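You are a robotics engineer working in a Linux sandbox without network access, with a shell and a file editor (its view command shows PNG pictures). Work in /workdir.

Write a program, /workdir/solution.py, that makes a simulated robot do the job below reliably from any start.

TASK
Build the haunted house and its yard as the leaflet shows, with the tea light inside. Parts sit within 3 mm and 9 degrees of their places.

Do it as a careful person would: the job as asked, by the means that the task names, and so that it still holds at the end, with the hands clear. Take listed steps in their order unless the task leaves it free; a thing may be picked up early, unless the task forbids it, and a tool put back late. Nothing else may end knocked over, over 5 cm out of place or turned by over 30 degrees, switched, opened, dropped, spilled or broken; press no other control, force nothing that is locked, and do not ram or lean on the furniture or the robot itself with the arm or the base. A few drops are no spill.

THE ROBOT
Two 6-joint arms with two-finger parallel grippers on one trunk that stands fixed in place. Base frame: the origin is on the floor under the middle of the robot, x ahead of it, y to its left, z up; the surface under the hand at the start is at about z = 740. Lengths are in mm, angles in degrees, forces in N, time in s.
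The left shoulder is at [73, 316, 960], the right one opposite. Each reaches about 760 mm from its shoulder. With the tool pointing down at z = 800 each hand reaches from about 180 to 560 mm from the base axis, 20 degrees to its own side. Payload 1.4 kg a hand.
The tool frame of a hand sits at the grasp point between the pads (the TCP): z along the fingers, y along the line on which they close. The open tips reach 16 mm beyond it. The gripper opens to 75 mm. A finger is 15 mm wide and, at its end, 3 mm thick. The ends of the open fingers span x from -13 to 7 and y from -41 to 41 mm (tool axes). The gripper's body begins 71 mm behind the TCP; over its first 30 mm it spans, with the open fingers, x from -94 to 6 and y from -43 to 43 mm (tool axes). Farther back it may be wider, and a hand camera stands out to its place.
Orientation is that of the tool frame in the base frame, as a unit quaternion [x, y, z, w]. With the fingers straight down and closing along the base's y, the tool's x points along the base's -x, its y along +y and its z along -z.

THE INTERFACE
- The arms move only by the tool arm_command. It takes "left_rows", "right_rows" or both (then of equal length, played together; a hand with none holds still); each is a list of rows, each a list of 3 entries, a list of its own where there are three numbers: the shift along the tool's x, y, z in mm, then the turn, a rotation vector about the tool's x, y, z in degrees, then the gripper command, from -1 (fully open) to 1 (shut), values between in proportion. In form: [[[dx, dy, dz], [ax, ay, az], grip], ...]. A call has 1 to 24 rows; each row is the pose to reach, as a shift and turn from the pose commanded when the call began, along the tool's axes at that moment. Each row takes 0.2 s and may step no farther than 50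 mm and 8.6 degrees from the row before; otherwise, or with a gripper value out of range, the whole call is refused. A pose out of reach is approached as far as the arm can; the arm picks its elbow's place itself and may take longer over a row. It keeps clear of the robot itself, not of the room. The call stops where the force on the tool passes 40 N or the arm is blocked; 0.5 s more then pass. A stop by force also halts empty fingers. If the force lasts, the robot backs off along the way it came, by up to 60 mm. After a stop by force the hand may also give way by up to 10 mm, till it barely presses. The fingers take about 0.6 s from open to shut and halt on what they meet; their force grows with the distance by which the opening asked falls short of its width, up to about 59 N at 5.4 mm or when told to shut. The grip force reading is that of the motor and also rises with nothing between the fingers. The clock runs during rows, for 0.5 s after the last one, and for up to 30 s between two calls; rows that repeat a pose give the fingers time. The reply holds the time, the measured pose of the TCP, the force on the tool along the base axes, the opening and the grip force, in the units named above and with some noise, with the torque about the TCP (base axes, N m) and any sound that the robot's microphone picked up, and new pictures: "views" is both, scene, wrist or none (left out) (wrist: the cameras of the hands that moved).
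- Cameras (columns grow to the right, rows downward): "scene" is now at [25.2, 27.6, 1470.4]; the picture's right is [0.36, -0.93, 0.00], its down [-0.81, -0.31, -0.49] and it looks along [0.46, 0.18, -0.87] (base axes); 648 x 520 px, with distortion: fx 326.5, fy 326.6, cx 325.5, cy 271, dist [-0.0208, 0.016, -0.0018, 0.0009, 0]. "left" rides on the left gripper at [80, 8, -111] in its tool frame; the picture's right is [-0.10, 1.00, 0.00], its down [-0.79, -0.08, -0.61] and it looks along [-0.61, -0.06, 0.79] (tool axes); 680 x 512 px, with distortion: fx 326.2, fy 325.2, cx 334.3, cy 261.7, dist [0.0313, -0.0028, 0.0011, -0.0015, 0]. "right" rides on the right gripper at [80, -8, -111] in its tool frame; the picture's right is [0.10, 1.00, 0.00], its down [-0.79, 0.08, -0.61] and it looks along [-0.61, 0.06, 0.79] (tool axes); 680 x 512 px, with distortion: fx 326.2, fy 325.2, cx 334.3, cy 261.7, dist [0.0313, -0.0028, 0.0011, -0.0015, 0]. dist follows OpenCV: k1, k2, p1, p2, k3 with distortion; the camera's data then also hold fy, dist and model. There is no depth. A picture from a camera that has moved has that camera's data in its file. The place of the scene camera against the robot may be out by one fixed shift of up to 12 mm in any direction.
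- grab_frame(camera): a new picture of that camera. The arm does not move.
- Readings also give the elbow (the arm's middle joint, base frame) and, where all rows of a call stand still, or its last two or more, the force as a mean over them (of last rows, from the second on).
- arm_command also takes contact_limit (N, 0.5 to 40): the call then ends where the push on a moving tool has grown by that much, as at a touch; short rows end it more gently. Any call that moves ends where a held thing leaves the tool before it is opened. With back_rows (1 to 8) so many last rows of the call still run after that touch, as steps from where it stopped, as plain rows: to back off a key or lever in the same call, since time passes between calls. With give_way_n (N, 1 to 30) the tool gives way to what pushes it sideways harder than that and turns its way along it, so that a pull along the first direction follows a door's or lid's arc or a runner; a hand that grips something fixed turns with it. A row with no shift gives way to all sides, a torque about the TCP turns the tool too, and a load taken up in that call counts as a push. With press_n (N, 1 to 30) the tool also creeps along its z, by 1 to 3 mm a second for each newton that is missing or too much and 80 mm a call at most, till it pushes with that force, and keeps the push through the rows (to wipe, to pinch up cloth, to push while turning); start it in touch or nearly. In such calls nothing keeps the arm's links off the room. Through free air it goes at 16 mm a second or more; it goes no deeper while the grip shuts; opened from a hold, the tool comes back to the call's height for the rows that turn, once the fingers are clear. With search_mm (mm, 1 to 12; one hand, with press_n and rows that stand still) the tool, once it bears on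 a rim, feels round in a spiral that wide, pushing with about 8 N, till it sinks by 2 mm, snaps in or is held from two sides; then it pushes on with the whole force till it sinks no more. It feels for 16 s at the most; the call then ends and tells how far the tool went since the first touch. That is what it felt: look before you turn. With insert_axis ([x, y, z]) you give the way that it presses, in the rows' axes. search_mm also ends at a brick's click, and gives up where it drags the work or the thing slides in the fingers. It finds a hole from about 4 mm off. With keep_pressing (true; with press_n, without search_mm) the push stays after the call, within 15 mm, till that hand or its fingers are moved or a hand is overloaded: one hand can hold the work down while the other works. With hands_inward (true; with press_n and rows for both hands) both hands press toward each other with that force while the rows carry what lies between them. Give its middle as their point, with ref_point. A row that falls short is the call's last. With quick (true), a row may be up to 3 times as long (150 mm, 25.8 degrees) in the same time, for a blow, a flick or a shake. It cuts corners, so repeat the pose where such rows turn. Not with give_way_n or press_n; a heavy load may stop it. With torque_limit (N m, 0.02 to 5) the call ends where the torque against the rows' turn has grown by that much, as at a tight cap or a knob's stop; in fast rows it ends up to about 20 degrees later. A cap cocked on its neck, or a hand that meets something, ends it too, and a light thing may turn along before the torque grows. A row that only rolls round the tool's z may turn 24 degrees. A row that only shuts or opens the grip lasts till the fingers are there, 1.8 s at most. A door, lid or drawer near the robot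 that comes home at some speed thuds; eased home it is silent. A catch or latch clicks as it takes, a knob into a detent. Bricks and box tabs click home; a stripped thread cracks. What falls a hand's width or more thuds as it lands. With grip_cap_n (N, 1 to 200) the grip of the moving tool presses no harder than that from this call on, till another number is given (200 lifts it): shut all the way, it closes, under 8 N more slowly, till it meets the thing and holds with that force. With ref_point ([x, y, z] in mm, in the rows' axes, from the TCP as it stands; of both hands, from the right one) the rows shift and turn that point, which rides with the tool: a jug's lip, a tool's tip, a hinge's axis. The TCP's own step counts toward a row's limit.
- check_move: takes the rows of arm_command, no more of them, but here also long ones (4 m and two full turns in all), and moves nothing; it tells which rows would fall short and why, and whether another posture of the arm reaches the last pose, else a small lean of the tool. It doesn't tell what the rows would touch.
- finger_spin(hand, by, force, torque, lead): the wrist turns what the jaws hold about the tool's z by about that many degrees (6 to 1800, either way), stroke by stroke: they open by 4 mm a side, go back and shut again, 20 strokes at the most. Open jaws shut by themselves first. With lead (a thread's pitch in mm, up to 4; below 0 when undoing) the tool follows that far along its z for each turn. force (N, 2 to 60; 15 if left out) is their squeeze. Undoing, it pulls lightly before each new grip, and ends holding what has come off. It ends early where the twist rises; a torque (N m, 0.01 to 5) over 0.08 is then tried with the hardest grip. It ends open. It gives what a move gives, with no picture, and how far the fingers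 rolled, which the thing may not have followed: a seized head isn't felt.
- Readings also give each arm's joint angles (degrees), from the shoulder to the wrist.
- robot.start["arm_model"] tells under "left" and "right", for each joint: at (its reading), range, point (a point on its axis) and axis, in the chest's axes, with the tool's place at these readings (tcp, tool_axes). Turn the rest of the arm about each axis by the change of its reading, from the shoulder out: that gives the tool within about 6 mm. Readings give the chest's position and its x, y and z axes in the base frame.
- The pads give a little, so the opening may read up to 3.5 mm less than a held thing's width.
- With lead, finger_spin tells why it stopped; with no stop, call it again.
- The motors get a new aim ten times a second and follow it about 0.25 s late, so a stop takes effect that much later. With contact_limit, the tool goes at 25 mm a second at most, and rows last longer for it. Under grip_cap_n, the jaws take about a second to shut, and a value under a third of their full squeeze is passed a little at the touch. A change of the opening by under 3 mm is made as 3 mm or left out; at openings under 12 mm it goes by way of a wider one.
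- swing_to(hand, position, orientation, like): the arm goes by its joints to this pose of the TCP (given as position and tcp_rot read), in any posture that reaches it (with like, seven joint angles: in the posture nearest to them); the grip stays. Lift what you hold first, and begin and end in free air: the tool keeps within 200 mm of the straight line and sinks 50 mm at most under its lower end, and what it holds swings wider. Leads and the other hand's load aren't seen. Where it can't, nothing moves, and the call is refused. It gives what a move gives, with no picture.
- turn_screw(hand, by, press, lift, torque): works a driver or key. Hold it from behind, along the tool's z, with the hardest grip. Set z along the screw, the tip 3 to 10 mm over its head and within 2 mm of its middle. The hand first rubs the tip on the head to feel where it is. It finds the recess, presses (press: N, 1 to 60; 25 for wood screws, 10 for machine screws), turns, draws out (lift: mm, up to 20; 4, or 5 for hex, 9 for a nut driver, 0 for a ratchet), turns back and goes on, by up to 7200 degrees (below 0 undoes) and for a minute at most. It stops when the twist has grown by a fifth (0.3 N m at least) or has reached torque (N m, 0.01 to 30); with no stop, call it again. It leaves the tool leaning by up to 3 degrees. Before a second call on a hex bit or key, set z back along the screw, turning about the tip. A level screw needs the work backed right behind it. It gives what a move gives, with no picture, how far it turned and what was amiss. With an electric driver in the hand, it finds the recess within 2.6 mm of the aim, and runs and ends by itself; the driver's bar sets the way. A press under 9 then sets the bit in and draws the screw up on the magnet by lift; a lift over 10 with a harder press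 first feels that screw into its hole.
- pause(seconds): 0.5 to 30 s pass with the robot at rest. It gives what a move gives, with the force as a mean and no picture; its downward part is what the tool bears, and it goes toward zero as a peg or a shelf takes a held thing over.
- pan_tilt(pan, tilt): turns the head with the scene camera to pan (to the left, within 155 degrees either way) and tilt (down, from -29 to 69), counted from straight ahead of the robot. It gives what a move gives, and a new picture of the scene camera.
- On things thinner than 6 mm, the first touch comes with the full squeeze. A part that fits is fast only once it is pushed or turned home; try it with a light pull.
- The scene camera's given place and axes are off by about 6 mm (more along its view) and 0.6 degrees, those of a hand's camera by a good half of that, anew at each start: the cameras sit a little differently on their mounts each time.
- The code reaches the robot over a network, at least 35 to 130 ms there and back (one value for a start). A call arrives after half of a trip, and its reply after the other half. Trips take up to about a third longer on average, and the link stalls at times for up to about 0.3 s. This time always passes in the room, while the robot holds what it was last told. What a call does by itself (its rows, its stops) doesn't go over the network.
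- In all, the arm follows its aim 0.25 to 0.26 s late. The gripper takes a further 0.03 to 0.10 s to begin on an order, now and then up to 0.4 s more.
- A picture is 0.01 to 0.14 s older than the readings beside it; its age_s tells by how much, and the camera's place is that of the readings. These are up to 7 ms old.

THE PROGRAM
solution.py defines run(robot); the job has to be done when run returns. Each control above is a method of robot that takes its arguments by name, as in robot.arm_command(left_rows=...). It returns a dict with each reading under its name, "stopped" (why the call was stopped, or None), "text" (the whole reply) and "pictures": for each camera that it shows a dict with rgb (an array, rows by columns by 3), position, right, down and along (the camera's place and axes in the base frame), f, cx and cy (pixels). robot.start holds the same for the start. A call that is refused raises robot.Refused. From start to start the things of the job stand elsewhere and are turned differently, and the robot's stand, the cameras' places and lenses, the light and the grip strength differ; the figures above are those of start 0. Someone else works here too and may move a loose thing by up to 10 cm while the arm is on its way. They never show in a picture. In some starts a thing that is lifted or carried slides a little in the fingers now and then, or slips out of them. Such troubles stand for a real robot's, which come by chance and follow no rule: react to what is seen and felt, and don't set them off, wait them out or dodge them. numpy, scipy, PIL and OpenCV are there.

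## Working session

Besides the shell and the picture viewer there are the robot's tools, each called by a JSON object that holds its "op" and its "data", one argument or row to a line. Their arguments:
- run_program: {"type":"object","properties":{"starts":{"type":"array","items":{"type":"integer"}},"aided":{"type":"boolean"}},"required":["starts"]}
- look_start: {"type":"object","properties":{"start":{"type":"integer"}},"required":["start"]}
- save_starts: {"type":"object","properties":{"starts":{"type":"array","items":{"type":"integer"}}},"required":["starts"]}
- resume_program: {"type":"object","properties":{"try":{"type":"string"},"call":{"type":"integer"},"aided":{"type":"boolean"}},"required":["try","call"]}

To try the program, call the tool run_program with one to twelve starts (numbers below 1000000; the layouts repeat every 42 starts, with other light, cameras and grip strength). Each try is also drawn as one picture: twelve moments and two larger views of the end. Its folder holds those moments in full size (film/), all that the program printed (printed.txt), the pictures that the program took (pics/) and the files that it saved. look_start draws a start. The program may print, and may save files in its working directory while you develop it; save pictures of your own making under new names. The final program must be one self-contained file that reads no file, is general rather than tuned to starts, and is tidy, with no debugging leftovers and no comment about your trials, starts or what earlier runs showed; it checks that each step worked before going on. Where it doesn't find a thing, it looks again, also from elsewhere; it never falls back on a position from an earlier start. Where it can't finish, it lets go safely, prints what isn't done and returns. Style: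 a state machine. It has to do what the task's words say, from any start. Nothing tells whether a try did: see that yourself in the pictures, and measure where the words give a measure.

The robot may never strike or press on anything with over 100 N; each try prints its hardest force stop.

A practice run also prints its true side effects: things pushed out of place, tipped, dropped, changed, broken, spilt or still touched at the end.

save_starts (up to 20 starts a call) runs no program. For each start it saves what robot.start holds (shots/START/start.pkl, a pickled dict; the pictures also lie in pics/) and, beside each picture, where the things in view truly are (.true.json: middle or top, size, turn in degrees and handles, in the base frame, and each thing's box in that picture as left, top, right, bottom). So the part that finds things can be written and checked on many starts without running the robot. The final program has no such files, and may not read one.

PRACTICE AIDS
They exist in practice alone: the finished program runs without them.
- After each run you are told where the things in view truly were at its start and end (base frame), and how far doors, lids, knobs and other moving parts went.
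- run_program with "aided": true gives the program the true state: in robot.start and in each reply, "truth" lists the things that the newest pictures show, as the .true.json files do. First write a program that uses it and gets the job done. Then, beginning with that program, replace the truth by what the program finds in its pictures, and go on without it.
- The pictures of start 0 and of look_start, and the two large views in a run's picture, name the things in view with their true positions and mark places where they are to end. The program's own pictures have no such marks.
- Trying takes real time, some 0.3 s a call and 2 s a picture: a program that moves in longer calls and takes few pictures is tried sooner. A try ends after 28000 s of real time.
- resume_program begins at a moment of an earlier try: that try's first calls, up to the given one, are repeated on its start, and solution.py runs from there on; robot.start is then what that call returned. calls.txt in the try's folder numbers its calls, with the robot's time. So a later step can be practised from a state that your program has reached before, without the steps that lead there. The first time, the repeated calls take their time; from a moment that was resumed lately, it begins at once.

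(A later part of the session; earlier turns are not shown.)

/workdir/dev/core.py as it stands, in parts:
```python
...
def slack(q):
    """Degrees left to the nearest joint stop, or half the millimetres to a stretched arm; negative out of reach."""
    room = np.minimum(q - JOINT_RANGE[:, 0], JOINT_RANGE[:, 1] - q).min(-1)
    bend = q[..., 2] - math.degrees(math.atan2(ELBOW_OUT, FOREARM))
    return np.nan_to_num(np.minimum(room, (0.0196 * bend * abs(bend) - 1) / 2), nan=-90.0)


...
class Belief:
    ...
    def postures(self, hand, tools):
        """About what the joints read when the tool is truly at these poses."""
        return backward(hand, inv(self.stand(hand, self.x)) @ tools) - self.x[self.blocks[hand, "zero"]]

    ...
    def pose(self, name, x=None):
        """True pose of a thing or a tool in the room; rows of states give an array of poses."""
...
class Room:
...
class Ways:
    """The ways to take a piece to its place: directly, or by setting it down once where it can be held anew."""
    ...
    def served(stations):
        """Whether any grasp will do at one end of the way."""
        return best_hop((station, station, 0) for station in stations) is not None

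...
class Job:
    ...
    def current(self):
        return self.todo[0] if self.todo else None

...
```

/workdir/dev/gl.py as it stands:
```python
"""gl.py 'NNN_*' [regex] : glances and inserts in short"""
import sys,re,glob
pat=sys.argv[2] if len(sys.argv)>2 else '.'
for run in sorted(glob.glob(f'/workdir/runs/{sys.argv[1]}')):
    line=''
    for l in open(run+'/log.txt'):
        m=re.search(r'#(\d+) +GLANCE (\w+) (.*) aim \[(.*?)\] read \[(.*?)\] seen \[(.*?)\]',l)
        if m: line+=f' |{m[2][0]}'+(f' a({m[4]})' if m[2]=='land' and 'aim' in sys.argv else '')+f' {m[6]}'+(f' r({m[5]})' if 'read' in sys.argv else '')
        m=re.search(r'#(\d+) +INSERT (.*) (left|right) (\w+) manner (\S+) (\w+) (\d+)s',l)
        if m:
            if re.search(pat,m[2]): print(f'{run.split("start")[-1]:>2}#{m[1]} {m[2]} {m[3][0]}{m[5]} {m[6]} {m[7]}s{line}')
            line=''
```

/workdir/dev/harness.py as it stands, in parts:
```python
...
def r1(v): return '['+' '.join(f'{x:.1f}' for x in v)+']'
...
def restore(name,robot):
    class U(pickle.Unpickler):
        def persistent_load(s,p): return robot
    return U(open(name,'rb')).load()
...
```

```bash
cd /workdir/dev; cat > fence.py <<'E'
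import sys,glob
from harness import *
for run in sys.argv[1:]:
    cks=sorted(glob.glob(f'/workdir/runs/{run}/ck_*.pkl'))
    for ck in cks[:2]+cks[len(cks)//2:len(cks)//2+1]+cks[-3:-1]:
        J,state,n=restore(ck,None); name='right fence'
        w=Ways(Room(J.belief),J.spots,name); st=w.source[1]
        q=J.belief.postures('right',st.tools); sl=slack(q)
        i,m=np.unravel_index(sl.min(2).argmax(),sl.shape[:2])
        print(run,n,state.name,J.current(),r1(J.belief.pose(name)[:3,3]),'best slack',sl[i,m].round(1),'grasp',i,'manner',m,r1(q[i,m,0]),'served',w.served(w.source))
E
python3 fence.py 025_start228 025_start243 025_start238
```

```text
025_start228 26 ARRANGE tea light [596.3 -316.6 744.0] best slack [2.8 1.2 1.9] grasp 15 manner 1 [2.1 75.0 32.0 72.3 89.9 -89.9] served True
025_start228 38 PLAN tea light [596.3 -316.8 744.0] best slack [2.7 1.1 1.8] grasp 15 manner 1 [2.1 74.8 31.8 72.3 90.0 -90.0] served True
025_start228 312 CARRY bat [596.3 -316.4 744.1] best slack [2.4 0.9 1.5] grasp 15 manner 1 [2.2 75.4 31.0 73.0 90.1 -90.1] served False
025_start228 563 PLAN left fence [596.4 -316.1 744.2] best slack [2.3 0.7 1.4] grasp 15 manner 1 [2.2 75.5 30.5 73.4 90.1 -90.1] served False
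025_start228 570 CARRY left fence [596.4 -316.1 744.2] best slack [2.1 0.6 1.2] grasp 15 manner 1 [2.2 75.8 30.2 73.6 90.1 -90.1] served False
025_start243 26 PLAN tea light [595.0 -328.7 744.0] best slack [2.9 1.3 1.9] grasp 15 manner 1 [1.2 74.3 32.4 71.9 90.4 -86.6] served True
025_start243 32 CARRY tea light [594.9 -328.9 744.0] best slack [3.  1.3 2. ] grasp 15 manner 1 [1.2 74.2 32.6 71.8 90.5 -86.6] served True
025_start243 357 CARRY bat [595.2 -328.9 744.0] best slack [2.5 0.9 1.6] grasp 15 manner 1 [1.2 74.9 31.4 72.4 90.5 -86.7] served False
025_start243 645 PLAN left fence [595.5 -328.8 743.9] best slack [1.8 0.2 0.9] grasp 15 manner 1 [1.2 76.2 29.2 73.8 90.5 -86.7] served False
025_start243 655 CARRY left fence [595.5 -328.9 743.9] best slack [1.9 0.3 1. ] grasp 15 manner 1 [1.2 76.0 29.6 73.6 90.5 -86.7] served False
025_start238 26 ARRANGE tea light [583.6 -324.0 744.0] best slack [8.3 6.6 7.3] grasp 15 manner 1 [1.3 68.6 43.7 66.0 88.9 -89.8] served True
025_start238 36 PLAN tea light [583.6 -324.0 744.0] best slack [8.3 6.5 7.3] grasp 15 manner 1 [1.3 68.6 43.7 66.0 88.9 -89.8] served True
025_start238 318 CARRY forked tree [583.4 -324.1 744.1] best slack [7.6 5.9 6.6] grasp 15 manner 1 [1.3 68.8 42.6 66.5 88.8 -89.7] served True
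025_start238 639 PLAN right fence [583.6 -324.0 744.1] best slack [7.5 5.8 6.5] grasp 15 manner 1 [1.3 69.2 42.4 66.8 88.9 -89.6] served True
025_start238 649 CARRY right fence [582.7 -324.5 765.4] best slack [13.2 11.4 12.1] grasp 15 manner 1 [1.2 62.4 51.1 62.1 88.8 -89.8] served True
```

```bash
cd /workdir/dev; ./lg 025_start228 156 184 -m -f | cut -c1-170;  ./lg 025_start228 211 216 -m -f | cut -c1-170; grep -c "drag" ../runs/02[2-5]*/log.txt | grep -v ":0" | tr '\n' ' '; grep -h -A12 "drag<arrange" ../runs/02[2-5]*/log.txt | grep -E "^.{14}  +[lr] (base|left rack|right rack): " | awk '{print $4,$5}' | sort | uniq -c
```

```text
325#156 l slide<settlex2 w 21.2
326#157 l jaws<take_holdx2 w 3.2
328#158 l slide<risex5 w 3.2
328#158 drawn door gable True shortfall -4.3
328#158 CARRY door gable cpu 104
331#159 r travel<parkx14 w 47.8
338#161 l travel<gox26 w 3.2
338#161 FIT door gable cpu 104
342#162 r travel<post_watcherx17 w 47.8
342#163 r base: ok sh 0.87 am 390 su 6 d [-2.3 0.3 -0.1 0.0 0.5 0.3]
342#163 r left wall: ok sh 0.90 am 91 su 1 d [0.2 -0.1 0.1 0.1 -0.0 0.0]
342#163 r right wall: ok sh 0.89 am 81 su 0 d [0.1 0.1 -0.1 0.0 -0.0 0.0]
342#163 r door gable: ok sh 0.88 am 280 su 16 d [2.4 0.4 -5.2 0.1 -1.2 0.1]
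342#164 l base: ok sh 0.75 am 681 su 7 d [-1.6 -0.1 -0.7 0.1 0.2 -0.3]
342#164 l left wall: ok sh 0.66 am 104 su 1 d [0.0 0.0 -0.0 0.1 -0.0 -0.1]
342#164 l right wall: ok sh 0.60 am 53 su 0 d [0.0 -0.0 -0.0 -0.0 -0.0 0.0]
342#164 l door gable: ok sh 0.77 am 164 su 0 d [0.0 -0.1 -0.0 -0.0 -0.1 -0.1]
344#165 l slide<hoverx2 w 3.2 state [1.6 0.8 74.2 0.0 -0.1 0.1]
346#166 l slide<settlex2 w 3.2 state [2.0 0.8 74.5 0.0 -0.1 0.1]
347#167 l slide<settlex2 w 3.2 state [1.2 0.3 72.8 0.1 -0.1 0.2]
348#168 l slide<settlex2 w 3.2 state [1.0 0.1 74.2 -0.1 -0.1 -0.0]
349#169 l slide<lowerx3 w 3.2 state [0.6 0.5 63.8 0.3 0.3 0.1]
350#170 l slide<lowerx3 w 3.2 state [0.9 0.0 55.8 0.1 0.1 0.1]
351#171 l slide<lowerx3 w 3.2 state [0.8 0.6 46.0 0.1 -0.0 0.1]
353#172 l slide<lowerx3 w 3.2 state [0.3 0.5 36.6 0.1 0.1 0.1]
354#173 l slide<lowerx3 w 3.2 state [-0.4 0.1 27.0 0.1 0.2 0.1]
355#174 l slide<lowerx3 w 3.2 state [-0.1 0.6 17.4 0.3 0.2 -0.2]
356#175 l slide<lowerx3 w 3.2 state [0.0 0.5 7.1 0.3 0.2 -0.0]
358#176 l slide<lowerx3 w 3.2 state [-0.1 -0.3 6.3 0.1 0.3 0.0]
358#178 r base: ok sh 0.89 am 335 su 1 d [0.4 -0.2 -0.0 0.0 0.0 -0.1]
358#178 l base: ok sh 0.74 am 745 su 1 d [-0.9 -0.1 -0.5 0.1 0.1 -0.1]
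358#178 r door gable: ok sh 0.66 am 111 su 38 d [1.0 -2.3 -3.4 -0.3 -0.4 0.7]
358#178 l door gable: ok sh 0.67 am 110 su 8 d [-0.1 0.8 -0.5 0.1 -0.0 -0.5]
358#178 GLANCE lower door gable aim [0.0 -0.0] read [-0.6 -0.1 -63.7] seen [1.0 -1.2 -67.3] state [1.0 -1.2 2.7 -0.2 -0.2 0.3]
363#179 l follow<sweepx20 w 3.2 state [-0.9 0.5 5.9 0.1 0.2 0.1]
365#180 l slide<lowerx3 w 3.2 state [-1.1 -0.3 5.7 -0.0 0.3 -0.0]
365#182 r base: ok sh 0.89 am 325 su 1 d [-0.4 0.0 0.0 0.0 0.0 0.1]
365#182 l base: ok sh 0.74 am 744 su 2 d [-1.2 -0.2 -1.1 0.1 0.1 -0.4]
365#182 r door gable: ok sh 0.69 am 115 su 37 d [0.9 -2.2 -3.4 -0.2 -0.3 0.8]
365#182 l door gable: ok sh 0.64 am 104 su 8 d [-0.1 0.7 -0.5 -0.0 -0.0 -0.4]
365#182 GLANCE lower door gable aim [0.0 -0.0] read [-0.7 -0.2 -64.3] seen [1.1 -1.2 -67.3] state [1.1 -1.2 2.7 -0.4 -0.1 0.5]
369#183 l follow<wigglex13 w 3.2 state [-0.8 1.1 5.6 0.1 0.2 0.2]
370#184 l slide<lowerx3 w 3.2 state [-0.5 -0.1 6.0 -0.1 0.2 -0.1]
410#211 l slide<back_outx2 w 3.2 state [-0.4 1.1 8.5 0.1 0.2 -0.1]
410#212 r base: ok sh 0.87 am 354 su 0 d [0.1 0.3 0.0 0.0 0.0 0.1]
410#212 r left wall: ok sh 0.89 am 75 su 0 d [0.1 -0.2 0.0 0.0 -0.0 0.0]
410#212 r right wall: ok sh 0.91 am 50 su 1 d [0.1 0.1 -0.0 0.0 -0.0 -0.0]
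410#212 r door gable: ok sh 0.80 am 152 su 2 d [0.9 -0.5 -6.7 -0.1 -0.4 -0.0]
410#213 l base: ok sh 0.74 am 742 su 5 d [-1.3 0.4 -0.0 0.0 0.2 -0.2]
410#213 l left wall: ok sh 0.58 am 107 su 0 d [-0.1 -0.1 -0.1 0.0 0.0 -0.0]
410#213 l right wall: ok sh 0.59 am 52 su 0 d [0.0 -0.0 -0.0 -0.0 0.0 0.0]
410#213 l door gable: ok sh 0.74 am 124 su 0 d [0.1 0.0 0.0 0.0 -0.0 -0.0]
414#214 l slide<lowerx2 w 3.2 state [-0.2 -0.0 -0.3 0.1 0.1 -0.2]
414#216 r base: ok sh 0.89 am 339 su 0 d [-0.1 -0.3 0.0 0.0 0.0 0.1]
414#216 l base: ok sh 0.76 am 756 su 0 d [-0.3 0.5 -0.4 0.1 0.0 -0.1]
414#216 r door gable: ok sh 0.88 am 146 su 1 d [-0.1 0.1 -0.2 -0.2 0.0 -0.2]
414#216 l door gable: ok sh 0.75 am 126 su 2 d [0.1 0.2 0.1 0.2 0.0 0.2]
414#216 GLANCE press_home door gable aim [0.0 -0.0] read [-0.1 0.3 -70.3] seen [0.2 -0.1 -69.9] state [0.2 -0.1 0.1 0.1 0.1 -0.2]
414#216 INSERT door gable left lap manner 0 OK 3s
414#216 RELEASE door gable cpu 116
../runs/022_start126/log.txt:1 ../runs/022_start129/log.txt:1 ../runs/022_start131/log.txt:2 ../runs/022_start136/log.txt:1 ../runs/022_start137/log.txt:1 ../runs/022_start140/log.txt:3 ../runs/022_start150/log.txt:1 ../runs/022_start151/log.txt:1 ../runs/022_start153/log.txt:1 ../runs/022_start159/log.txt:2 ../runs/022_start164/log.txt:1 ../runs/024_start182/log.txt:3 ../runs/024_start186/log.txt:2 ../runs/024_start191/log.txt:1 ../runs/024_start196/log.txt:1 ../runs/024_start199/log.txt:1 ../runs/024_start201/log.txt:1 ../runs/025_start228/log.txt:1 ../runs/025_start233/log.txt:1 ../runs/025_start238/log.txt:1 ../runs/025_start246/log.txt:1 ../runs/025_start247/log.txt:1 ../runs/025_start251/log.txt:1      18 base: ok
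      7 left rack:
      5 right rack:
```

```bash
cd /workdir/dev; python3 gl.py '025_start247' 'left fence' | cut -c1-220; python3 gl.py '025_start2[134][282]' 'pumpkin' | cut -c1-220; python3 gl.py '025_start24[36]' 'roof' | cut -c1-220; grep -h "offset" ../runs/025*/log.txt | sed 's/.*offset //' | grep -E "None|inf|\[[2-9]" | sort | uniq -c | sort -rn | head -40
```

```text
247#581 left fence l-1 FAIL 20s |l 0.2 0.4 0.1 |l 0.2 -1.8 -0.7 |h 0.1 -0.5 -1.1 |p -0.4 -0.2 0.2
247#596 left fence l-1 FAIL 14s |l -0.1 -2.3 -0.7 |h 0.5 -0.5 -1.2 |p -0.2 -0.5 0.0
247#610 left fence l-1 FAIL 14s |l 0.3 -0.7 -0.9 |h 0.4 -0.8 -1.0 |p -0.2 -0.5 0.1
247#627 left fence l-1 OK 14s |l 0.1 -0.9 -0.7 |h -0.2 -0.6 -0.9 |p 0.0 0.4 -7.2
212#539 pumpkin r-1 OK 12s |l -0.4 -0.8 -1.4 |h 1.5 -0.2 -2.5 |p 1.4 0.2 -8.9
212#567 pumpkin l-1 FAIL 10s |l 1.6 -0.2 -0.8 |h 1.8 1.6 -0.4
212#581 pumpkin l-1 OK 12s |l 1.2 -0.5 -1.1 |h -0.0 -0.1 -1.6 |p -0.5 0.1 -8.2
238#501 pumpkin r-1 FAIL 16s |l 2.0 -2.2 -1.4 |l 1.7 -2.7 -1.1 |h 2.8 -1.0 -3.0
238#515 pumpkin r-1 OK 12s |l 0.0 -1.1 -1.7 |p -1.2 0.2 -8.5
238#538 pumpkin l-1 OK 8s |l -1.2 -1.4 -1.5 |p 0.0 -0.1 -8.7
242#462 pumpkin r-1 FAIL 10s |l 1.5 -0.8 -1.9 |p 0.8 1.2 0.2
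242#473 pumpkin r-1 OK 9s |l 0.7 -0.6 -3.2 |p -0.7 -0.4 -10.8
242#500 pumpkin l-1 OK 8s |l -0.0 -0.3 -2.2 |p 0.1 0.3 -8.2
243#254 left roof board r0 OK 4s |p -1.5 -1.5 -0.6
243#289 left roof board l1 OK 19s |l -0.1 -4.0 -0.6 |l -0.1 -1.0 -0.6 |p -0.1 -0.3 -6.4
243#321 right roof board r-1 FAIL 25s |l 0.7 -3.1 0.2 |p 1.2 1.2 -5.8 |p 1.0 0.6 -4.2 |p 0.8 0.4 -4.3
243#347 right roof board r-1 OK 23s |l 0.3 -3.9 -0.8 |l 2.0 -2.1 -0.2 |l -0.3 -2.1 -0.8 |p -0.2 -0.5 -7.2
246#43 right roof board l0 OK 5s |p -1.2 -0.3 0.4
246#233 left roof board r0 OK 4s |p -0.2 0.0 1.0
246#266 left roof board l1 FAIL 14s |l -0.7 -3.9 -1.4 |l 1.4 -3.4 -1.5 |p 1.1 -0.8 -0.4
246#280 left roof board l1 OK 12s |l 1.4 -2.6 -1.4 |p 0.1 -0.3 -7.3
246#306 right roof board r1 OK 12s |l 0.3 -1.6 -0.6 |p -0.4 -0.2 -7.1
     24 tea light None
     18 window gable None
     15 right wall None
     13 left wall None
     12 right roof board None
      7 left roof board None
      6 forked tree None
      5 tall tree None
      5 ridge None
      5 bat None
      4 right gravestone None
      4 left gravestone None
      3 pumpkin None
      2 door gable None
      1 tall tree [inf inf]
      1 tall tree [3.5 4.4]
      1 tall tree [3.0 1.6]
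      1 tall tree [2.8 2.6]
      1 tall tree [2.8 0.5]
      1 tall tree [2.7 2.0]
      1 tall tree [2.5 2.6]
      1 tall tree [2.2 2.0]
      1 right wall [9.2 7.7]
      1 right roof board [4.6 4.0]
      1 right roof board [2.5 1.3]
      1 right roof board [2.3 1.4]
      1 right roof board [2.2 2.3]
      1 right roof board [2.0 4.8]
      1 pumpkin [3.0 0.6]
      1 pumpkin [2.7 0.6]
      1 left wall [inf inf]
      1 left wall [4.9 4.6]
      1 left wall [2.4 2.8]
      1 ghost [2.5 2.3]
      1 ghost None
      1 forked tree [5.6 6.1]
      1 forked tree [4.1 2.9]
      1 forked tree [3.3 3.6]
      1 forked tree [2.4 1.6]
      1 forked tree [2.3 1.0]
```

```bash
cd /workdir/dev; ./lg 025_start247 566 628 -m | grep -vE "settle|hover" | cut -c1-200; grep -h "GLANCE press_home .*fence" ../runs/025*/log.txt | sed 's/.*GLANCE press_home//' | cut -c1-140
```

```text
1000#568 l slide<landx4 w 3.4 state [0.6 -1.2 8.0 15.4 -0.4 0.4] edge [0.6 1.1 -0.3]
1000#570 GLANCE land left fence aim [0.0 -2.0] read [0.5 1.3 -0.2] seen [0.2 0.4 0.1] state [0.1 -0.4 8.3 15.6 -0.4 0.3]
1005#573 l slide<landx4 w 3.4 state [-0.1 0.8 7.4 15.6 -0.4 -0.0] edge [-0.1 -0.9 -0.8]
1005#575 GLANCE land left fence aim [0.0 -2.8] read [-0.2 -0.8 -0.8] seen [0.2 -1.8 -0.7] state [0.2 1.7 7.5 15.9 -0.7 -0.1]
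1009#576 l follow<hookx10 w 3.4 state [-1.2 -1.2 6.8 15.8 -0.3 -0.3] edge [-1.2 1.2 -1.4]
1009#578 GLANCE hook left fence aim [0.0 -2.8] read [-1.2 1.2 -1.4] seen [0.1 -0.5 -1.1] state [0.2 0.4 7.2 16.4 -0.6 -0.7]
1013#579 l follow<rightx12 w 3.4 state [-1.3 -0.5 7.2 -0.3 -0.5 0.6] edge [-1.3 0.5 -0.5]
1013#581 GLANCE press_home left fence aim [0.0 -2.8] read [-1.3 0.4 -0.5] seen [-0.4 -0.2 0.2] state [-0.4 0.2 7.9 -0.1 -0.5 0.3]
1013#581 INSERT left fence left slot manner -1 FAIL 20s
1015#582 l slide<risex4 w 3.4 state [-0.6 0.3 21.4 -0.3 -0.7 0.4] edge [-0.6 -0.3 13.7]
1015#582 drawn left fence True shortfall -0.7
1017#583 l slide<back_outx7 w 3.4 state [-1.0 2.0 21.4 16.1 -0.0 -0.0] edge [-1.0 -2.1 13.1]
1022#588 l slide<landx4 w 3.4 state [-0.0 1.6 7.2 15.6 -0.2 -0.1] edge [-0.0 -1.7 -1.0]
1022#590 GLANCE land left fence aim [0.0 -2.8] read [-0.4 -1.8 -0.9] seen [-0.1 -2.3 -0.7] state [-0.1 2.2 7.5 15.9 -0.2 -0.1]
1026#591 l follow<hookx10 w 3.4 state [-0.6 -1.3 6.2 15.6 -0.1 -0.3] edge [-0.6 1.2 -2.1]
1026#593 GLANCE hook left fence aim [0.0 -2.8] read [-0.6 1.3 -2.1] seen [0.5 -0.5 -1.2] state [0.5 0.4 7.0 16.2 -0.4 -0.5]
1031#594 l follow<rightx12 w 3.4 state [-0.5 0.5 7.1 0.2 -0.7 0.8] edge [-0.5 -0.5 -0.6]
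1031#596 GLANCE press_home left fence aim [0.0 -2.8] read [-0.6 -0.4 -0.6] seen [-0.2 -0.5 0.0] state [-0.2 0.5 7.7 0.2 -0.7 0.6]
1031#596 INSERT left fence left slot manner -1 FAIL 14s
1034#597 l slide<risex4 w 3.4 state [0.1 0.2 21.2 0.2 -0.9 0.5] edge [0.1 -0.2 13.5]
1034#597 drawn left fence True shortfall -0.5
1036#598 l slide<back_outx7 w 3.4 state [-0.9 3.5 22.8 16.0 0.2 -0.3] edge [-0.9 -3.6 14.5]
1041#602 l slide<landx4 w 3.4 state [0.7 -0.0 6.7 15.3 -0.5 -0.2] edge [0.7 -0.0 -1.5]
1041#604 GLANCE land left fence aim [0.0 -2.8] read [0.3 -0.1 -1.5] seen [0.3 -0.7 -0.9] state [0.3 0.6 7.3 15.6 -0.6 -0.2]
1046#605 l follow<hookx10 w 3.4 state [-0.1 -0.8 6.2 15.8 -0.3 -0.3] edge [-0.1 0.7 -2.0]
1046#607 GLANCE hook left fence aim [0.0 -2.8] read [-0.0 0.8 -2.1] seen [0.4 -0.8 -1.0] state [0.4 0.7 7.3 16.4 -0.8 -0.7]
1050#608 l follow<rightx12 w 3.4 state [-0.6 -0.0 7.0 0.1 -0.7 0.6] edge [-0.6 0.0 -0.8]
1050#610 GLANCE press_home left fence aim [0.0 -2.8] read [-0.7 0.1 -0.7] seen [-0.2 -0.5 0.1] state [-0.2 0.5 7.8 0.2 -0.6 0.3]
1050#610 INSERT left fence left slot manner -1 FAIL 14s
1053#611 l slide<risex4 w 3.4 state [0.2 -0.6 19.6 -0.0 -0.9 0.5] edge [0.2 0.6 11.9]
1053#611 drawn left fence True shortfall 1.1
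1055#612 l slide<back_outx7 w 3.4 state [-0.5 3.8 21.2 15.9 -0.0 0.0] edge [-0.5 -3.9 13.0]
1055#612 PRINT fit: the left fence does not go in
1055#612 RECOVER left fence cpu 249
1055#612 CARRY left fence cpu 249
1057#613 l travel<gox3 w 3.4
1057#613 FIT left fence cpu 249
1060#614 r travel<post_watcherx8 w 13.2
1064#619 l slide<landx4 w 3.4 state [0.2 0.0 6.9 15.6 -0.1 -0.2] edge [0.2 -0.1 -1.4]
1064#621 GLANCE land left fence aim [0.0 -2.0] read [0.8 -2.4 -1.5] seen [0.1 -0.9 -0.7] state [0.1 0.8 7.5 16.0 -0.6 -0.4]
1068#622 l follow<hookx10 w 3.4 state [-0.6 1.1 6.5 16.1 0.0 -0.7] edge [-0.6 -1.2 -1.7]
1068#624 GLANCE hook left fence aim [0.0 -2.0] read [-0.9 -0.3 -1.7] seen [-0.2 -0.6 -0.9] state [-0.2 0.5 7.4 16.9 -0.9 -1.0]
1073#625 l follow<rightx12 w 3.4 state [-1.2 -0.0 0.1 0.3 -0.5 0.2] edge [-1.2 0.0 -7.6]
1073#627 GLANCE press_home left fence aim [0.0 -2.0] read [-1.2 0.0 -7.6] seen [0.0 0.4 -7.2] state [0.0 -0.4 0.5 0.5 -0.4 -0.2]
1073#627 INSERT left fence left slot manner -1 OK 14s
1073#627 RELEASE left fence cpu 255
1075#628 l relax<let_gox2 w 3.4
 left fence aim [-1.2 -1.4] read [-0.7 1.0 -8.4] seen [0.3 0.4 -7.2] state [0.3 -0.4 0.5 0.6 -0.1 -0.1]
 right fence aim [0.0 -2.0] read [-0.2 0.8 -8.5] seen [0.2 0.2 -7.5] state [0.2 -0.2 0.2 0.8 -0.2 -0.1]
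 left fence aim [0.0 -2.0] read [0.2 0.2 -7.5] seen [0.1 0.1 -7.1] state [0.1 -0.1 0.6 1.1 0.1 -0.1]
 left fence aim [0.0 -2.0] read [-0.8 0.0 -7.9] seen [-0.1 0.1 -7.8] state [-0.1 -0.1 -0.1 0.8 -0.0 -0.2]
 right fence aim [0.0 -2.0] read [-0.2 1.5 -8.1] seen [0.8 0.2 -7.1] state [0.8 0.2 0.6 -0.9 0.2 0.1]
 left fence aim [0.0 -2.0] read [-0.4 1.1 -7.7] seen [-0.1 0.2 -7.6] state [-0.1 -0.2 0.1 0.5 -0.5 0.1]
 right fence aim [-1.2 -1.9] read [-0.2 0.7 -7.6] seen [0.2 0.1 -7.4] state [0.2 -0.1 0.3 0.6 -0.2 0.0]
 left fence aim [-1.1 -1.4] read [1.0 0.6 -7.2] seen [-0.0 -0.2 -7.5] state [-0.0 0.2 0.2 1.3 -0.0 -0.1]
 right fence aim [-1.0 -1.6] read [-0.4 0.7 -6.7] seen [0.0 0.3 -6.8] state [0.0 -0.3 0.9 0.6 -0.3 0.3]
 left fence aim [0.0 -2.0] read [-0.8 4.2 -8.6] seen [0.1 0.4 -7.2] state [0.1 -0.4 0.5 0.3 0.0 0.0]
 right fence aim [0.0 -2.0] read [-0.4 0.8 -7.8] seen [-0.1 0.3 -7.5] state [-0.1 -0.3 0.2 0.6 0.0 0.1]
 left fence aim [0.0 -2.0] read [-0.8 1.7 -8.0] seen [-0.0 0.5 -7.2] state [-0.0 -0.5 0.5 0.6 -0.2 0.0]
 right fence aim [-1.3 -1.9] read [-0.2 1.1 -7.5] seen [-0.3 0.8 -7.4] state [-0.3 -0.8 0.3 0.0 0.3 0.1]
 left fence aim [-1.2 -1.8] read [0.5 1.2 -7.7] seen [0.5 -0.0 -7.5] state [0.5 0.0 0.2 0.9 -0.3 -0.2]
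 left fence aim [-1.1 -1.1] read [0.5 0.6 -7.4] seen [0.4 0.3 -7.4] state [0.4 -0.3 0.3 0.2 -0.3 -0.3]
 right fence aim [0.0 -2.0] read [0.3 1.4 -7.1] seen [0.2 0.3 -6.6] state [0.2 -0.3 1.1 0.1 -0.4 -0.1]
 left fence aim [0.0 -2.8] read [-1.3 0.4 -0.5] seen [-0.4 -0.2 0.2] state [-0.4 0.2 7.9 -0.1 -0.5 0.3]
 left fence aim [0.0 -2.8] read [-0.6 -0.4 -0.6] seen [-0.2 -0.5 0.0] state [-0.2 0.5 7.7 0.2 -0.7 0.6]
 left fence aim [0.0 -2.8] read [-0.7 0.1 -0.7] seen [-0.2 -0.5 0.1] state [-0.2 0.5 7.8 0.2 -0.6 0.3]
 left fence aim [0.0 -2.0] read [-1.2 0.0 -7.6] seen [0.0 0.4 -7.2] state [0.0 -0.4 0.5 0.5 -0.4 -0.2]
 right fence aim [0.0 -2.0] read [-0.7 1.8 -7.0] seen [-0.2 0.3 -6.8] state [-0.2 -0.3 0.9 0.8 0.2 0.1]
 left fence aim [-1.3 -0.9] read [-1.0 1.3 -7.5] seen [0.2 0.1 -7.4] state [0.2 -0.1 0.4 0.8 -0.3 0.3]
 right fence aim [0.0 -2.0] read [-0.6 0.5 -7.6] seen [0.1 -0.1 -7.2] state [0.1 0.1 0.6 1.2 -0.5 0.1]
 left fence aim [-0.9 -0.8] read [-0.6 1.9 -8.0] seen [0.3 0.1 -7.5] state [0.3 -0.1 0.2 0.6 -0.2 0.2]
 right fence aim [-1.2 -2.6] read [-1.0 0.5 -7.7] seen [-0.2 0.2 -7.1] state [-0.2 -0.2 0.6 0.7 -0.4 0.0]
```

```bash
cd /workdir/dev; ls ../runs/025_start238/ | grep -vE "^fit_|^ck_"; for r in 238 233; do ./lg 025_start$r 0 9999 -f | sed -n '/INSPECT/,$p' | grep -E "base:" | awk '{print $1}' | sed 's/.*#//' | uniq | tr '\n' ' '; echo; done
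```

```text
calls.pkl
calls.txt
film
film.png
log.txt
pics
printed.txt
solution.py
675 677 
586 588 590 
```

```bash
cd /workdir/dev; ls; cp -r src src_bak_025 2>/dev/null; wc -l src/*.py; cat src/60_planning.py
```

```text
__pycache__
arm0.py
basefit.py
basegeo.npy
build.sh
calfit.py
core.py
dr.py
ed.py
exp.py
exp_hook.py
exp_roof.py
exptab.py
f1.py
f2.py
fake.py
fence.py
fing.py
fing2.py
fing3.py
flat.py
flat2.py
flat3.py
flat4.py
fric.py
fric2.py
fric3.py
gl.py
h_doubt.py
harness.py
hk.py
hk2.py
hooks.py
hov.py
ia.py
ins.py
kin.py
kinfit.py
laps.py
lay
lay.py
lg
load.py
m1.py
m10.py
m11.py
m12.py
m13.py
m14.py
m2.py
m20.py
m21.py
m22.py
m3.py
m4.py
m5.py
m6.py
m7.py
m8.py
m9.py
mont.py
mount_left.npy
mount_right.npy
o1.py
plan.py
pre.pkl
reach.py
reach2.py
reach3.py
replay.py
runs.py
sec.py
shapes.py
show.py
smoke.py
src
src_bak_020
src_bak_021
src_bak_022
src_bak_024
steps.py
t_cal.py
t_scene.py
vis0.py
why.py
   167 src/10_geometry.py
   175 src/20_models.py
    95 src/25_bodies.py
   134 src/28_kit.py
   159 src/30_belief.py
   192 src/35_room.py
   202 src/40_vision.py
   137 src/45_eyes.py
   141 src/50_moving.py
   326 src/60_planning.py
   205 src/65_finding.py
   415 src/70_skills.py
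   247 src/80_job.py
  2595 total
# --------------------------------------------------------------------------
# Planning: which hand takes a piece, how, and whether it is set down on the way
# --------------------------------------------------------------------------

BACK_OFF, HOVER = 32.0, 13.0  # from a grasp along the fingers; over a joint
TAKING_GAP, LEAVING_GAP = 17.0, 9.5  # how much wider than the piece the jaws open
STOP_COST, SLIDE_COST, NO_WAY = 5.0, 4.0, 60.0
RACK_SHIFTS = [(x, y) for x in (-39, -22, 22, 39) for y in (-15, 0, 15)] + [(-32, 28), (-32, -28)]  # it stays near its place
LATER = 0.93  # what a step's cost counts for, against the step before it
OUTLIERS = block((-94, 6), (-46, 46), (-66,)) + block((95,), (-22, 22), (-105,)) + block((-80, -8), (-36, 36), (-170,))
LAY_BYS = [Spot(board, flat(x, y, 0, yaw), "flat", 0) for board, x, y, yaw in (
    ("base", 55, -62, 90), ("base", 0, -62, 90), ("base", -55, -62, 90), ("base", 72, -50, 0), ("base", 72, 45, 0),
    ("right rack", -70, -70, 0), ("right rack", 0, -70, 0), ("right rack", 70, -70, 0))]


class NoWay(Trouble):
    """A piece cannot be moved as the boards now lie."""


def strain(margin, least, ample):
    """Cost of a small margin: nothing if it is ample, infinite below the least."""
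    return np.where(margin < least, np.inf, 4 * np.clip((ample - margin) / (ample - least), 0, 1)**2)


def jaw_gap(grasp, taking):
    return min(grasp.width + (TAKING_GAP if taking else LEAVING_GAP), FULL_OPENING)


class Station:
    """One hand with one piece at one pose: what each grasp costs there.

    Each grasp may be used in a few manners: when taking, with the plate leaning by its play in the slot;
    when leaving, hooked in from either side.
    """

    def __init__(self, room, name, hand, spot, pose, taking):
        self.room, self.name, self.hand, self.spot, self.pose, self.taking = room, name, hand, spot, pose, taking
        self.grasps, self.board = GRASPS[kind_of(name)], room.poses.get(spot.board, np.eye(4))
        if taking:
            self.manners = (0.0, 2.5, -2.5) if spot.joint == "slot" else (0.0,)
        else:
            self.manners = (0,) if spot.joint in ("lap", "flat") else (1, -1)
        self.tightness = np.full((len(self.grasps), len(self.manners)), np.nan)

    @cached_property
    def tools(self):
        """Tool poses in the room, by grasp, manner and moment."""
        grips, mouth, tools = np.array([grasp.pose for grasp in self.grasps]), shift(z=self.spot.stroke), []
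        for manner in self.manners:
            seat = self.board @ self.pose @ turn(0, manner * self.taking)
            moments = [seat @ grips, seat @ grips @ shift(z=-BACK_OFF), seat @ mouth @ shift(z=HOVER) @ grips]
            if manner and not self.taking:
                edge, draw, lean = hooking(self.spot.joint, manner)
                moments += [seat @ mouth @ leaning(edge, lean, offset) @ grips
                            for offset in ((0, 0, -2), (0, -3 * draw, HOVER))]
            tools.append(np.stack(moments, 1))
        return np.stack(tools, 1)

    def reach_after(self, move):
        """Cost of the reach, by grasp and manner, if the board were moved so."""
        postures = self.room.belief.postures(self.hand, move @ self.tools)
        least = slack(postures).min(2)
        from_trunk = box_distance(apply(forward(self.hand, np.nan_to_num(postures)), OUTLIERS), ROBOT_BOXES[0]).min((2, 3))
        return (strain(least, 1.0 if self.taking else 2.0, 9.0) + strain(from_trunk, 9, 26)
                + np.abs(self.manners) * self.taking * 0.6)

    @cached_property
    def reach(self):
        return self.reach_after(np.eye(4))

    def costs(self, move=None):
        """Cost of each grasp in its best manner; too low for those not yet measured."""
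        reach = self.reach if move is None else self.reach_after(move)
        return (reach + np.where(np.isnan(self.tightness), 0, self.tightness)).min(1)

    def measure(self, index):
        """Work out how much room a grasp leaves round the hand and the arm."""
        if np.isnan(self.tightness[index, 0]):
            tools = self.tools[index]
            least = self.room.emptied().clearance(self.hand, tools.reshape(-1, 4, 4), jaw_gap(self.grasps[index], self.taking),
                                                  [self.name], alone=True).reshape(len(tools), -1).min(1)
            self.tightness[index] = strain(least, 0.4, 1.5) if self.spot.joint == "recess" else strain(least, 2.0, 9.0)

    def manner(self, index, failed=()):
        self.measure(index)
        return self.manners[(self.reach[index] + self.tightness[index] + 6 * np.isin(self.manners, failed)).argmin()]


@dataclass
class Hop:
    """A piece is taken at one station and left at another."""
    cost: float
    index: int  # of the grasp
    start: Station
    end: Station


def best_hop(pairs, bar=NO_WAY, tried=()):
    """The cheapest hop between pairs of stations, each pair with an extra cost; rather not a grasp already tried."""
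    def totals(start, end, extra):
        habit = [grasp.cost + 2.0 * tried.count((start.hand, i)) for i, grasp in enumerate(start.grasps)]
        return start.costs() + end.costs() + extra + habit

    pairs = [pair for pair in pairs if pair[0].hand == pair[1].hand and np.isfinite(pair[0].costs()).any()]
    table = np.array([totals(*pair) for pair in pairs] or [[np.inf]])
    while table.min() < bar:
        row, index = np.unravel_index(table.argmin(), table.shape)
        start, end, extra = pairs[row]
        end.measure(index)
        if np.isfinite(end.costs()[index]):
            start.measure(index)
        cost = totals(start, end, extra)[index]
        if cost <= table[row, index]:
            return Hop(cost, index, start, end)
        table[row, index] = cost
    return None


class Ways:
    """The ways to take a piece to its place: directly, or by setting it down once where it can be held anew."""

    def __init__(self, room, spots, name):
        self.room, self.spots, self.name, source = room, spots, name, spots[name]
        source = replace(source, place=inv(room.poses.get(source.board, np.eye(4))) @ room.poses[name])
        self.source = self.stations(source, source.place, True)
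        self.goal = [station for pose in poses_at(LEAFLET[name], name) for station in self.stations(LEAFLET[name], pose, False)]

    def stations(self, spot, pose, taking):
        return [Station(self.room, self.name, hand, spot, pose, taking) for hand in SIDE]

    def to_goal(self, starts):
        """A plate keeps the face that it showed in its rack to the front, if that comes cheap."""
        return [(start, end, 0.5 * (end.pose[:3, 0] @ end.spot.place[:3, 0] < 0)) for start in starts for end in self.goal]

    def stops(self):
        """Free spots where the piece can be set down for a while, those that both hands reach well first."""
        room, name = self.room, self.name
        taken = [spot for other, spot in self.spots.items() if other != name]
        spots = LAY_BYS if name in LOOSE else [
            spot for owner, spot in [*LEAFLET.items(), *STOCK.items()]
            if spot.joint == "slot" and spot is not LEAFLET[name] and spot not in taken and half_foot(owner) >= half_foot(name)
            and (spot.board == "base" or owner == name or name not in TOP_HEAVY)]
        for spot in sorted(spots, key=lambda spot: norm((room.poses[spot.board] @ spot.place)[:2, 3] - (330, 0))):
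            for pose in poses_at(spot, name):
                skin = apply(room.poses[spot.board] @ pose, SKINS[kind_of(name)]) + (0, 0, 4)
                if room.distances(skin, [name, spot.board]).min() > 3:
                    yield spot, pose

    def by_stop(self, tried=(), bar=NO_WAY, onward=True):
        best = None
        for spot, pose in self.stops():
            first = best_hop(itertools.product(self.source, self.stations(spot, pose, False), [STOP_COST]), bar, tried)
            rest = first and onward and best_hop(self.to_goal(self.stations(spot, pose, True)), bar - first.cost)
            if rest or first and not onward:
                best = replace(first, cost=first.cost + (rest.cost if rest else 0))
                bar = best.cost - 1
                if bar < STOP_COST + 2.5:
                    break
        return best

    def best(self, tried=()):
        """The first hop of the best way, with the cost of the whole way; None if there is none."""
        direct = best_hop(self.to_goal(self.source), tried=tried)
        if direct and direct.cost < STOP_COST + 3 or not (self.served(self.source) and self.served(self.goal)):
            return direct
        return self.by_stop(tried, direct.cost - 1 if direct else NO_WAY) or direct

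    @staticmethod
    def served(stations):
        """Whether any grasp will do at one end of the way."""
        return best_hop((station, station, 0) for station in stations) is not None

    def estimate(self, moves):
        """A quick and hopeful guess of the cost, if some boards were moved."""
        def by_hand(stations):
            costs = [station.costs(moves.get(station.spot.board)) for station in stations]
            return np.reshape(costs, (-1, len(SIDE), len(costs[0]))).min(0)

        habit = np.array([grasp.cost for grasp in self.source[0].grasps])
        source, goal = by_hand(self.source) + habit, by_hand(self.goal)
        return min((source + goal).min(), STOP_COST + 2 + min(source.min(), NO_WAY) + min((goal + habit).min(), NO_WAY))


def footprint(name, pose):
    box = SHAPES[kind_of(name)][0].box
    return apply(pose, block(box[:, 0], box[:, 1], (0,)))[[0, 2, 3, 1], :2]


def apart(a, b):
    """The widest gap between two convex outlines along one of their sides' normals; negative if they overlap."""
    normals = unit(np.vstack([np.roll(outline, 1, 0) - outline for outline in (a, b)])) @ [[0, 1], [-1, 0]]
    a, b = a @ normals.T, b @ normals.T
    return np.maximum(a.min(0) - b.max(0), b.min(0) - a.max(0)).max()


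@dataclass
class Slide:
    """A board is drawn over the table to a new pose."""
    cost: float
    board: str
    goal: np.ndarray


class Planner:
    def __init__(self, belief, spots):
        self.belief, self.spots, self.slid, self.homes = belief, spots, Counter(), {}

    def next_hop(self, name, tried, aside=False):
        ways = Ways(Room(self.belief), self.spots, name)
        hop = ways.by_stop(tried, onward=False) if aside else ways.best(tried)
        if hop is None:
            raise NoWay(f"no way to move the {name}")
        return hop

    def end_for(self, hop, misfits):
        """Where a held piece goes, and in which manner.

        As planned if that is still in reach and has not failed twice; else to its place or to a stop.
        """
        ways, hand = Ways(Room(self.belief), self.spots, hop.end.name), hop.end.hand
        stops = (station for spot, pose in ways.stops() for station in ways.stations(spot, pose, False))
        for end in itertools.chain(ways.stations(hop.end.spot, hop.end.pose, False), ways.goal, stops):
            failed = [manner for spot, manner in misfits if spot is end.spot]
            if end.hand == hand and len(failed) < 2:
                end.measure(hop.index)
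                if np.isfinite(end.costs()[hop.index]):
                    return end, end.manner(hop.index, failed)
        return hop.end, hop.end.manner(hop.index)

    def in_the_way(self, name):
        """A loose thing that lies where this piece is to go, or None."""
        room = Room(self.belief)
        skin = apply(room.poses["base"] @ LEAFLET[name].place, SKINS[kind_of(name)])
        for other in (other for other in LOOSE if other != name and self.spots[other] is not LEAFLET[other]):
            if room.distances(skin + (0, 0, 15), [thing for thing in room.poses if thing != other]).min() < 8:
                return other
        return None

    def all_ways(self, room, todo):
        """The ways for the pieces still to do, each in the room as it will be at its turn."""
        spots, ways = self.spots, []
        for name in todo:
            ways.append(Ways(room, spots, name))
            room, spots = room.with_poses({name: room.poses["base"] @ LEAFLET[name].place}), spots | {name: LEAFLET[name]}
        return ways

    def passing(self, board, goal):
        """A board's outlines on its way to a pose."""
        return [footprint(board, pose) for pose in ramp(self.belief.pose(board), goal, 3)]

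    def swept(self, slide):
        """The loose things that a sliding board would meet."""
        lying = [name for name in LOOSE if self.spots[name].board != slide.board and slide.board != "right rack"]
        return [name for name in lying if min(apart(outline, footprint(name, self.belief.pose(name)))
                                              for outline in self.passing(slide.board, slide.goal)) < 6]

    def slides(self, board, origin, shifts, turns, front):
        """The slides on which a board neither meets another nor leaves the table; a rack keeps the base's way free."""
        here, slides = self.belief.pose(board), []
        others = [footprint(name, self.belief.pose(name)) for name in BOARDS if name != board]
        if board in RACKS and not self.slid["base"]:
            others += [footprint("base", shift(x) @ self.belief.pose("base")) for x in (-90, -180)]
        least = [min(6.0, apart(footprint(board, here), other)) - 0.1 for other in others]
        for (x, y), yaw in itertools.product(shifts, turns):
            slide = Slide(SLIDE_COST * (1 + 3 * self.slid[board]), board, flat(origin[0, 3] + x, origin[1, 3] + y, TOP, heading(origin) + yaw))
            if slide.goal[0, 3] > front + 50 and all(apart(outline, other) > room for outline in self.passing(board, slide.goal)
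                                                     for other, room in zip(others, least)):
                overhang, (distance, angle) = max(0.0, front + 110 - slide.goal[0, 3]), gap(here, slide.goal)
                slide.cost += STOP_COST * len(self.swept(slide)) + distance / 60 + angle / 20 + overhang / 15
                slides.append(slide)
        return slides

    def handle(self, slide):
        """The best way to hold a board all along a slide: by itself or by a plate that stands in it."""
        room, best = Room(self.belief), None
        rooms = room, room.moved(slide.board, slide.goal)
        handles = [name for name in self.belief.children(slide.board) if self.spots[name].joint == "slot" and name not in TOP_HEAVY]
        if slide.board == "base" and self.spots["tea light"] is not LEAFLET["tea light"]:
            handles = ["base"]
        for name in handles:
            spot = Spot(slide.board, inv(room.poses[slide.board]) @ room.poses[name], "flat", 0)
            pairs = [(*(Station(each, name, hand, spot, spot.place, True) for each in rooms), norm(spot.place[:2, 3]) / 60)
                     for hand in SIDE]
            best = best_hop(pairs, best.cost if best else NO_WAY) or best
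        return best

    def best_slide(self, slides, ways, costs, todo):
        """The slide that makes the rest of the job cheapest, its next steps above all; None if the board is best left."""
        weights = LATER ** np.arange(len(todo))
        room, best, bar, hardest = Room(self.belief), None, weights @ costs, np.argsort(-weights * costs)
        guesses = [slide.cost + sum(weights[i] * ways[i].estimate({slide.board: slide.goal @ inv(room.poses[slide.board])})
                                    for i in hardest[:7]) for slide in slides]
        judged = []
        for slide in (slides[i] for i in np.argsort(guesses)):
            if len(judged) == (3 if bar < 0.6 * NO_WAY else 8):
                break
            if any(gap(slide.goal, goal)[0] + 1.5 * gap(slide.goal, goal)[1] < 38 for goal in judged):
                continue
            if self.handle(slide):
                judged.append(slide.goal)
                total, after = slide.cost, self.all_ways(room.moved(slide.board, slide.goal), todo)
                for i in hardest:
                    total += weights[i] * self.cost(after[i]) if total < bar else 0
                if total < bar:
                    best, bar = slide, total
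        return best

    def cost(self, ways):
        hop = ways.best()
        return hop.cost if hop else NO_WAY * (3 - ways.served(ways.source) - ways.served(ways.goal))

    def arrangement(self, todo, front):
        """The next slide that is worth while, or None."""
        ways = self.all_ways(Room(self.belief), todo)
        costs = [self.cost(way) for way in ways]
        for rack in (rack for rack in RACKS if self.slid[rack] < 3):
            on_rack = self.belief.children(rack) + Room(self.belief).lying_on(rack)
            if any(way.name in on_rack and cost >= NO_WAY and not way.served(way.source) for way, cost in zip(ways, costs)):
                home = self.homes.setdefault(rack, self.belief.pose(rack))
                slide = self.best_slide(self.slides(rack, home, RACK_SHIFTS, range(-14, 15, 7), front), ways, costs, todo)
                if slide:
                    return slide
        if self.slid["base"] > 3 or max(costs) < 12 + 10 * self.slid["base"]:
            return None
        shifts = itertools.product(range(60, -220, -30), range(-60, 61, 20))
        return self.best_slide(self.slides("base", self.belief.pose("base"), shifts, range(-20, 21, 10), front), ways, costs, todo)
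```

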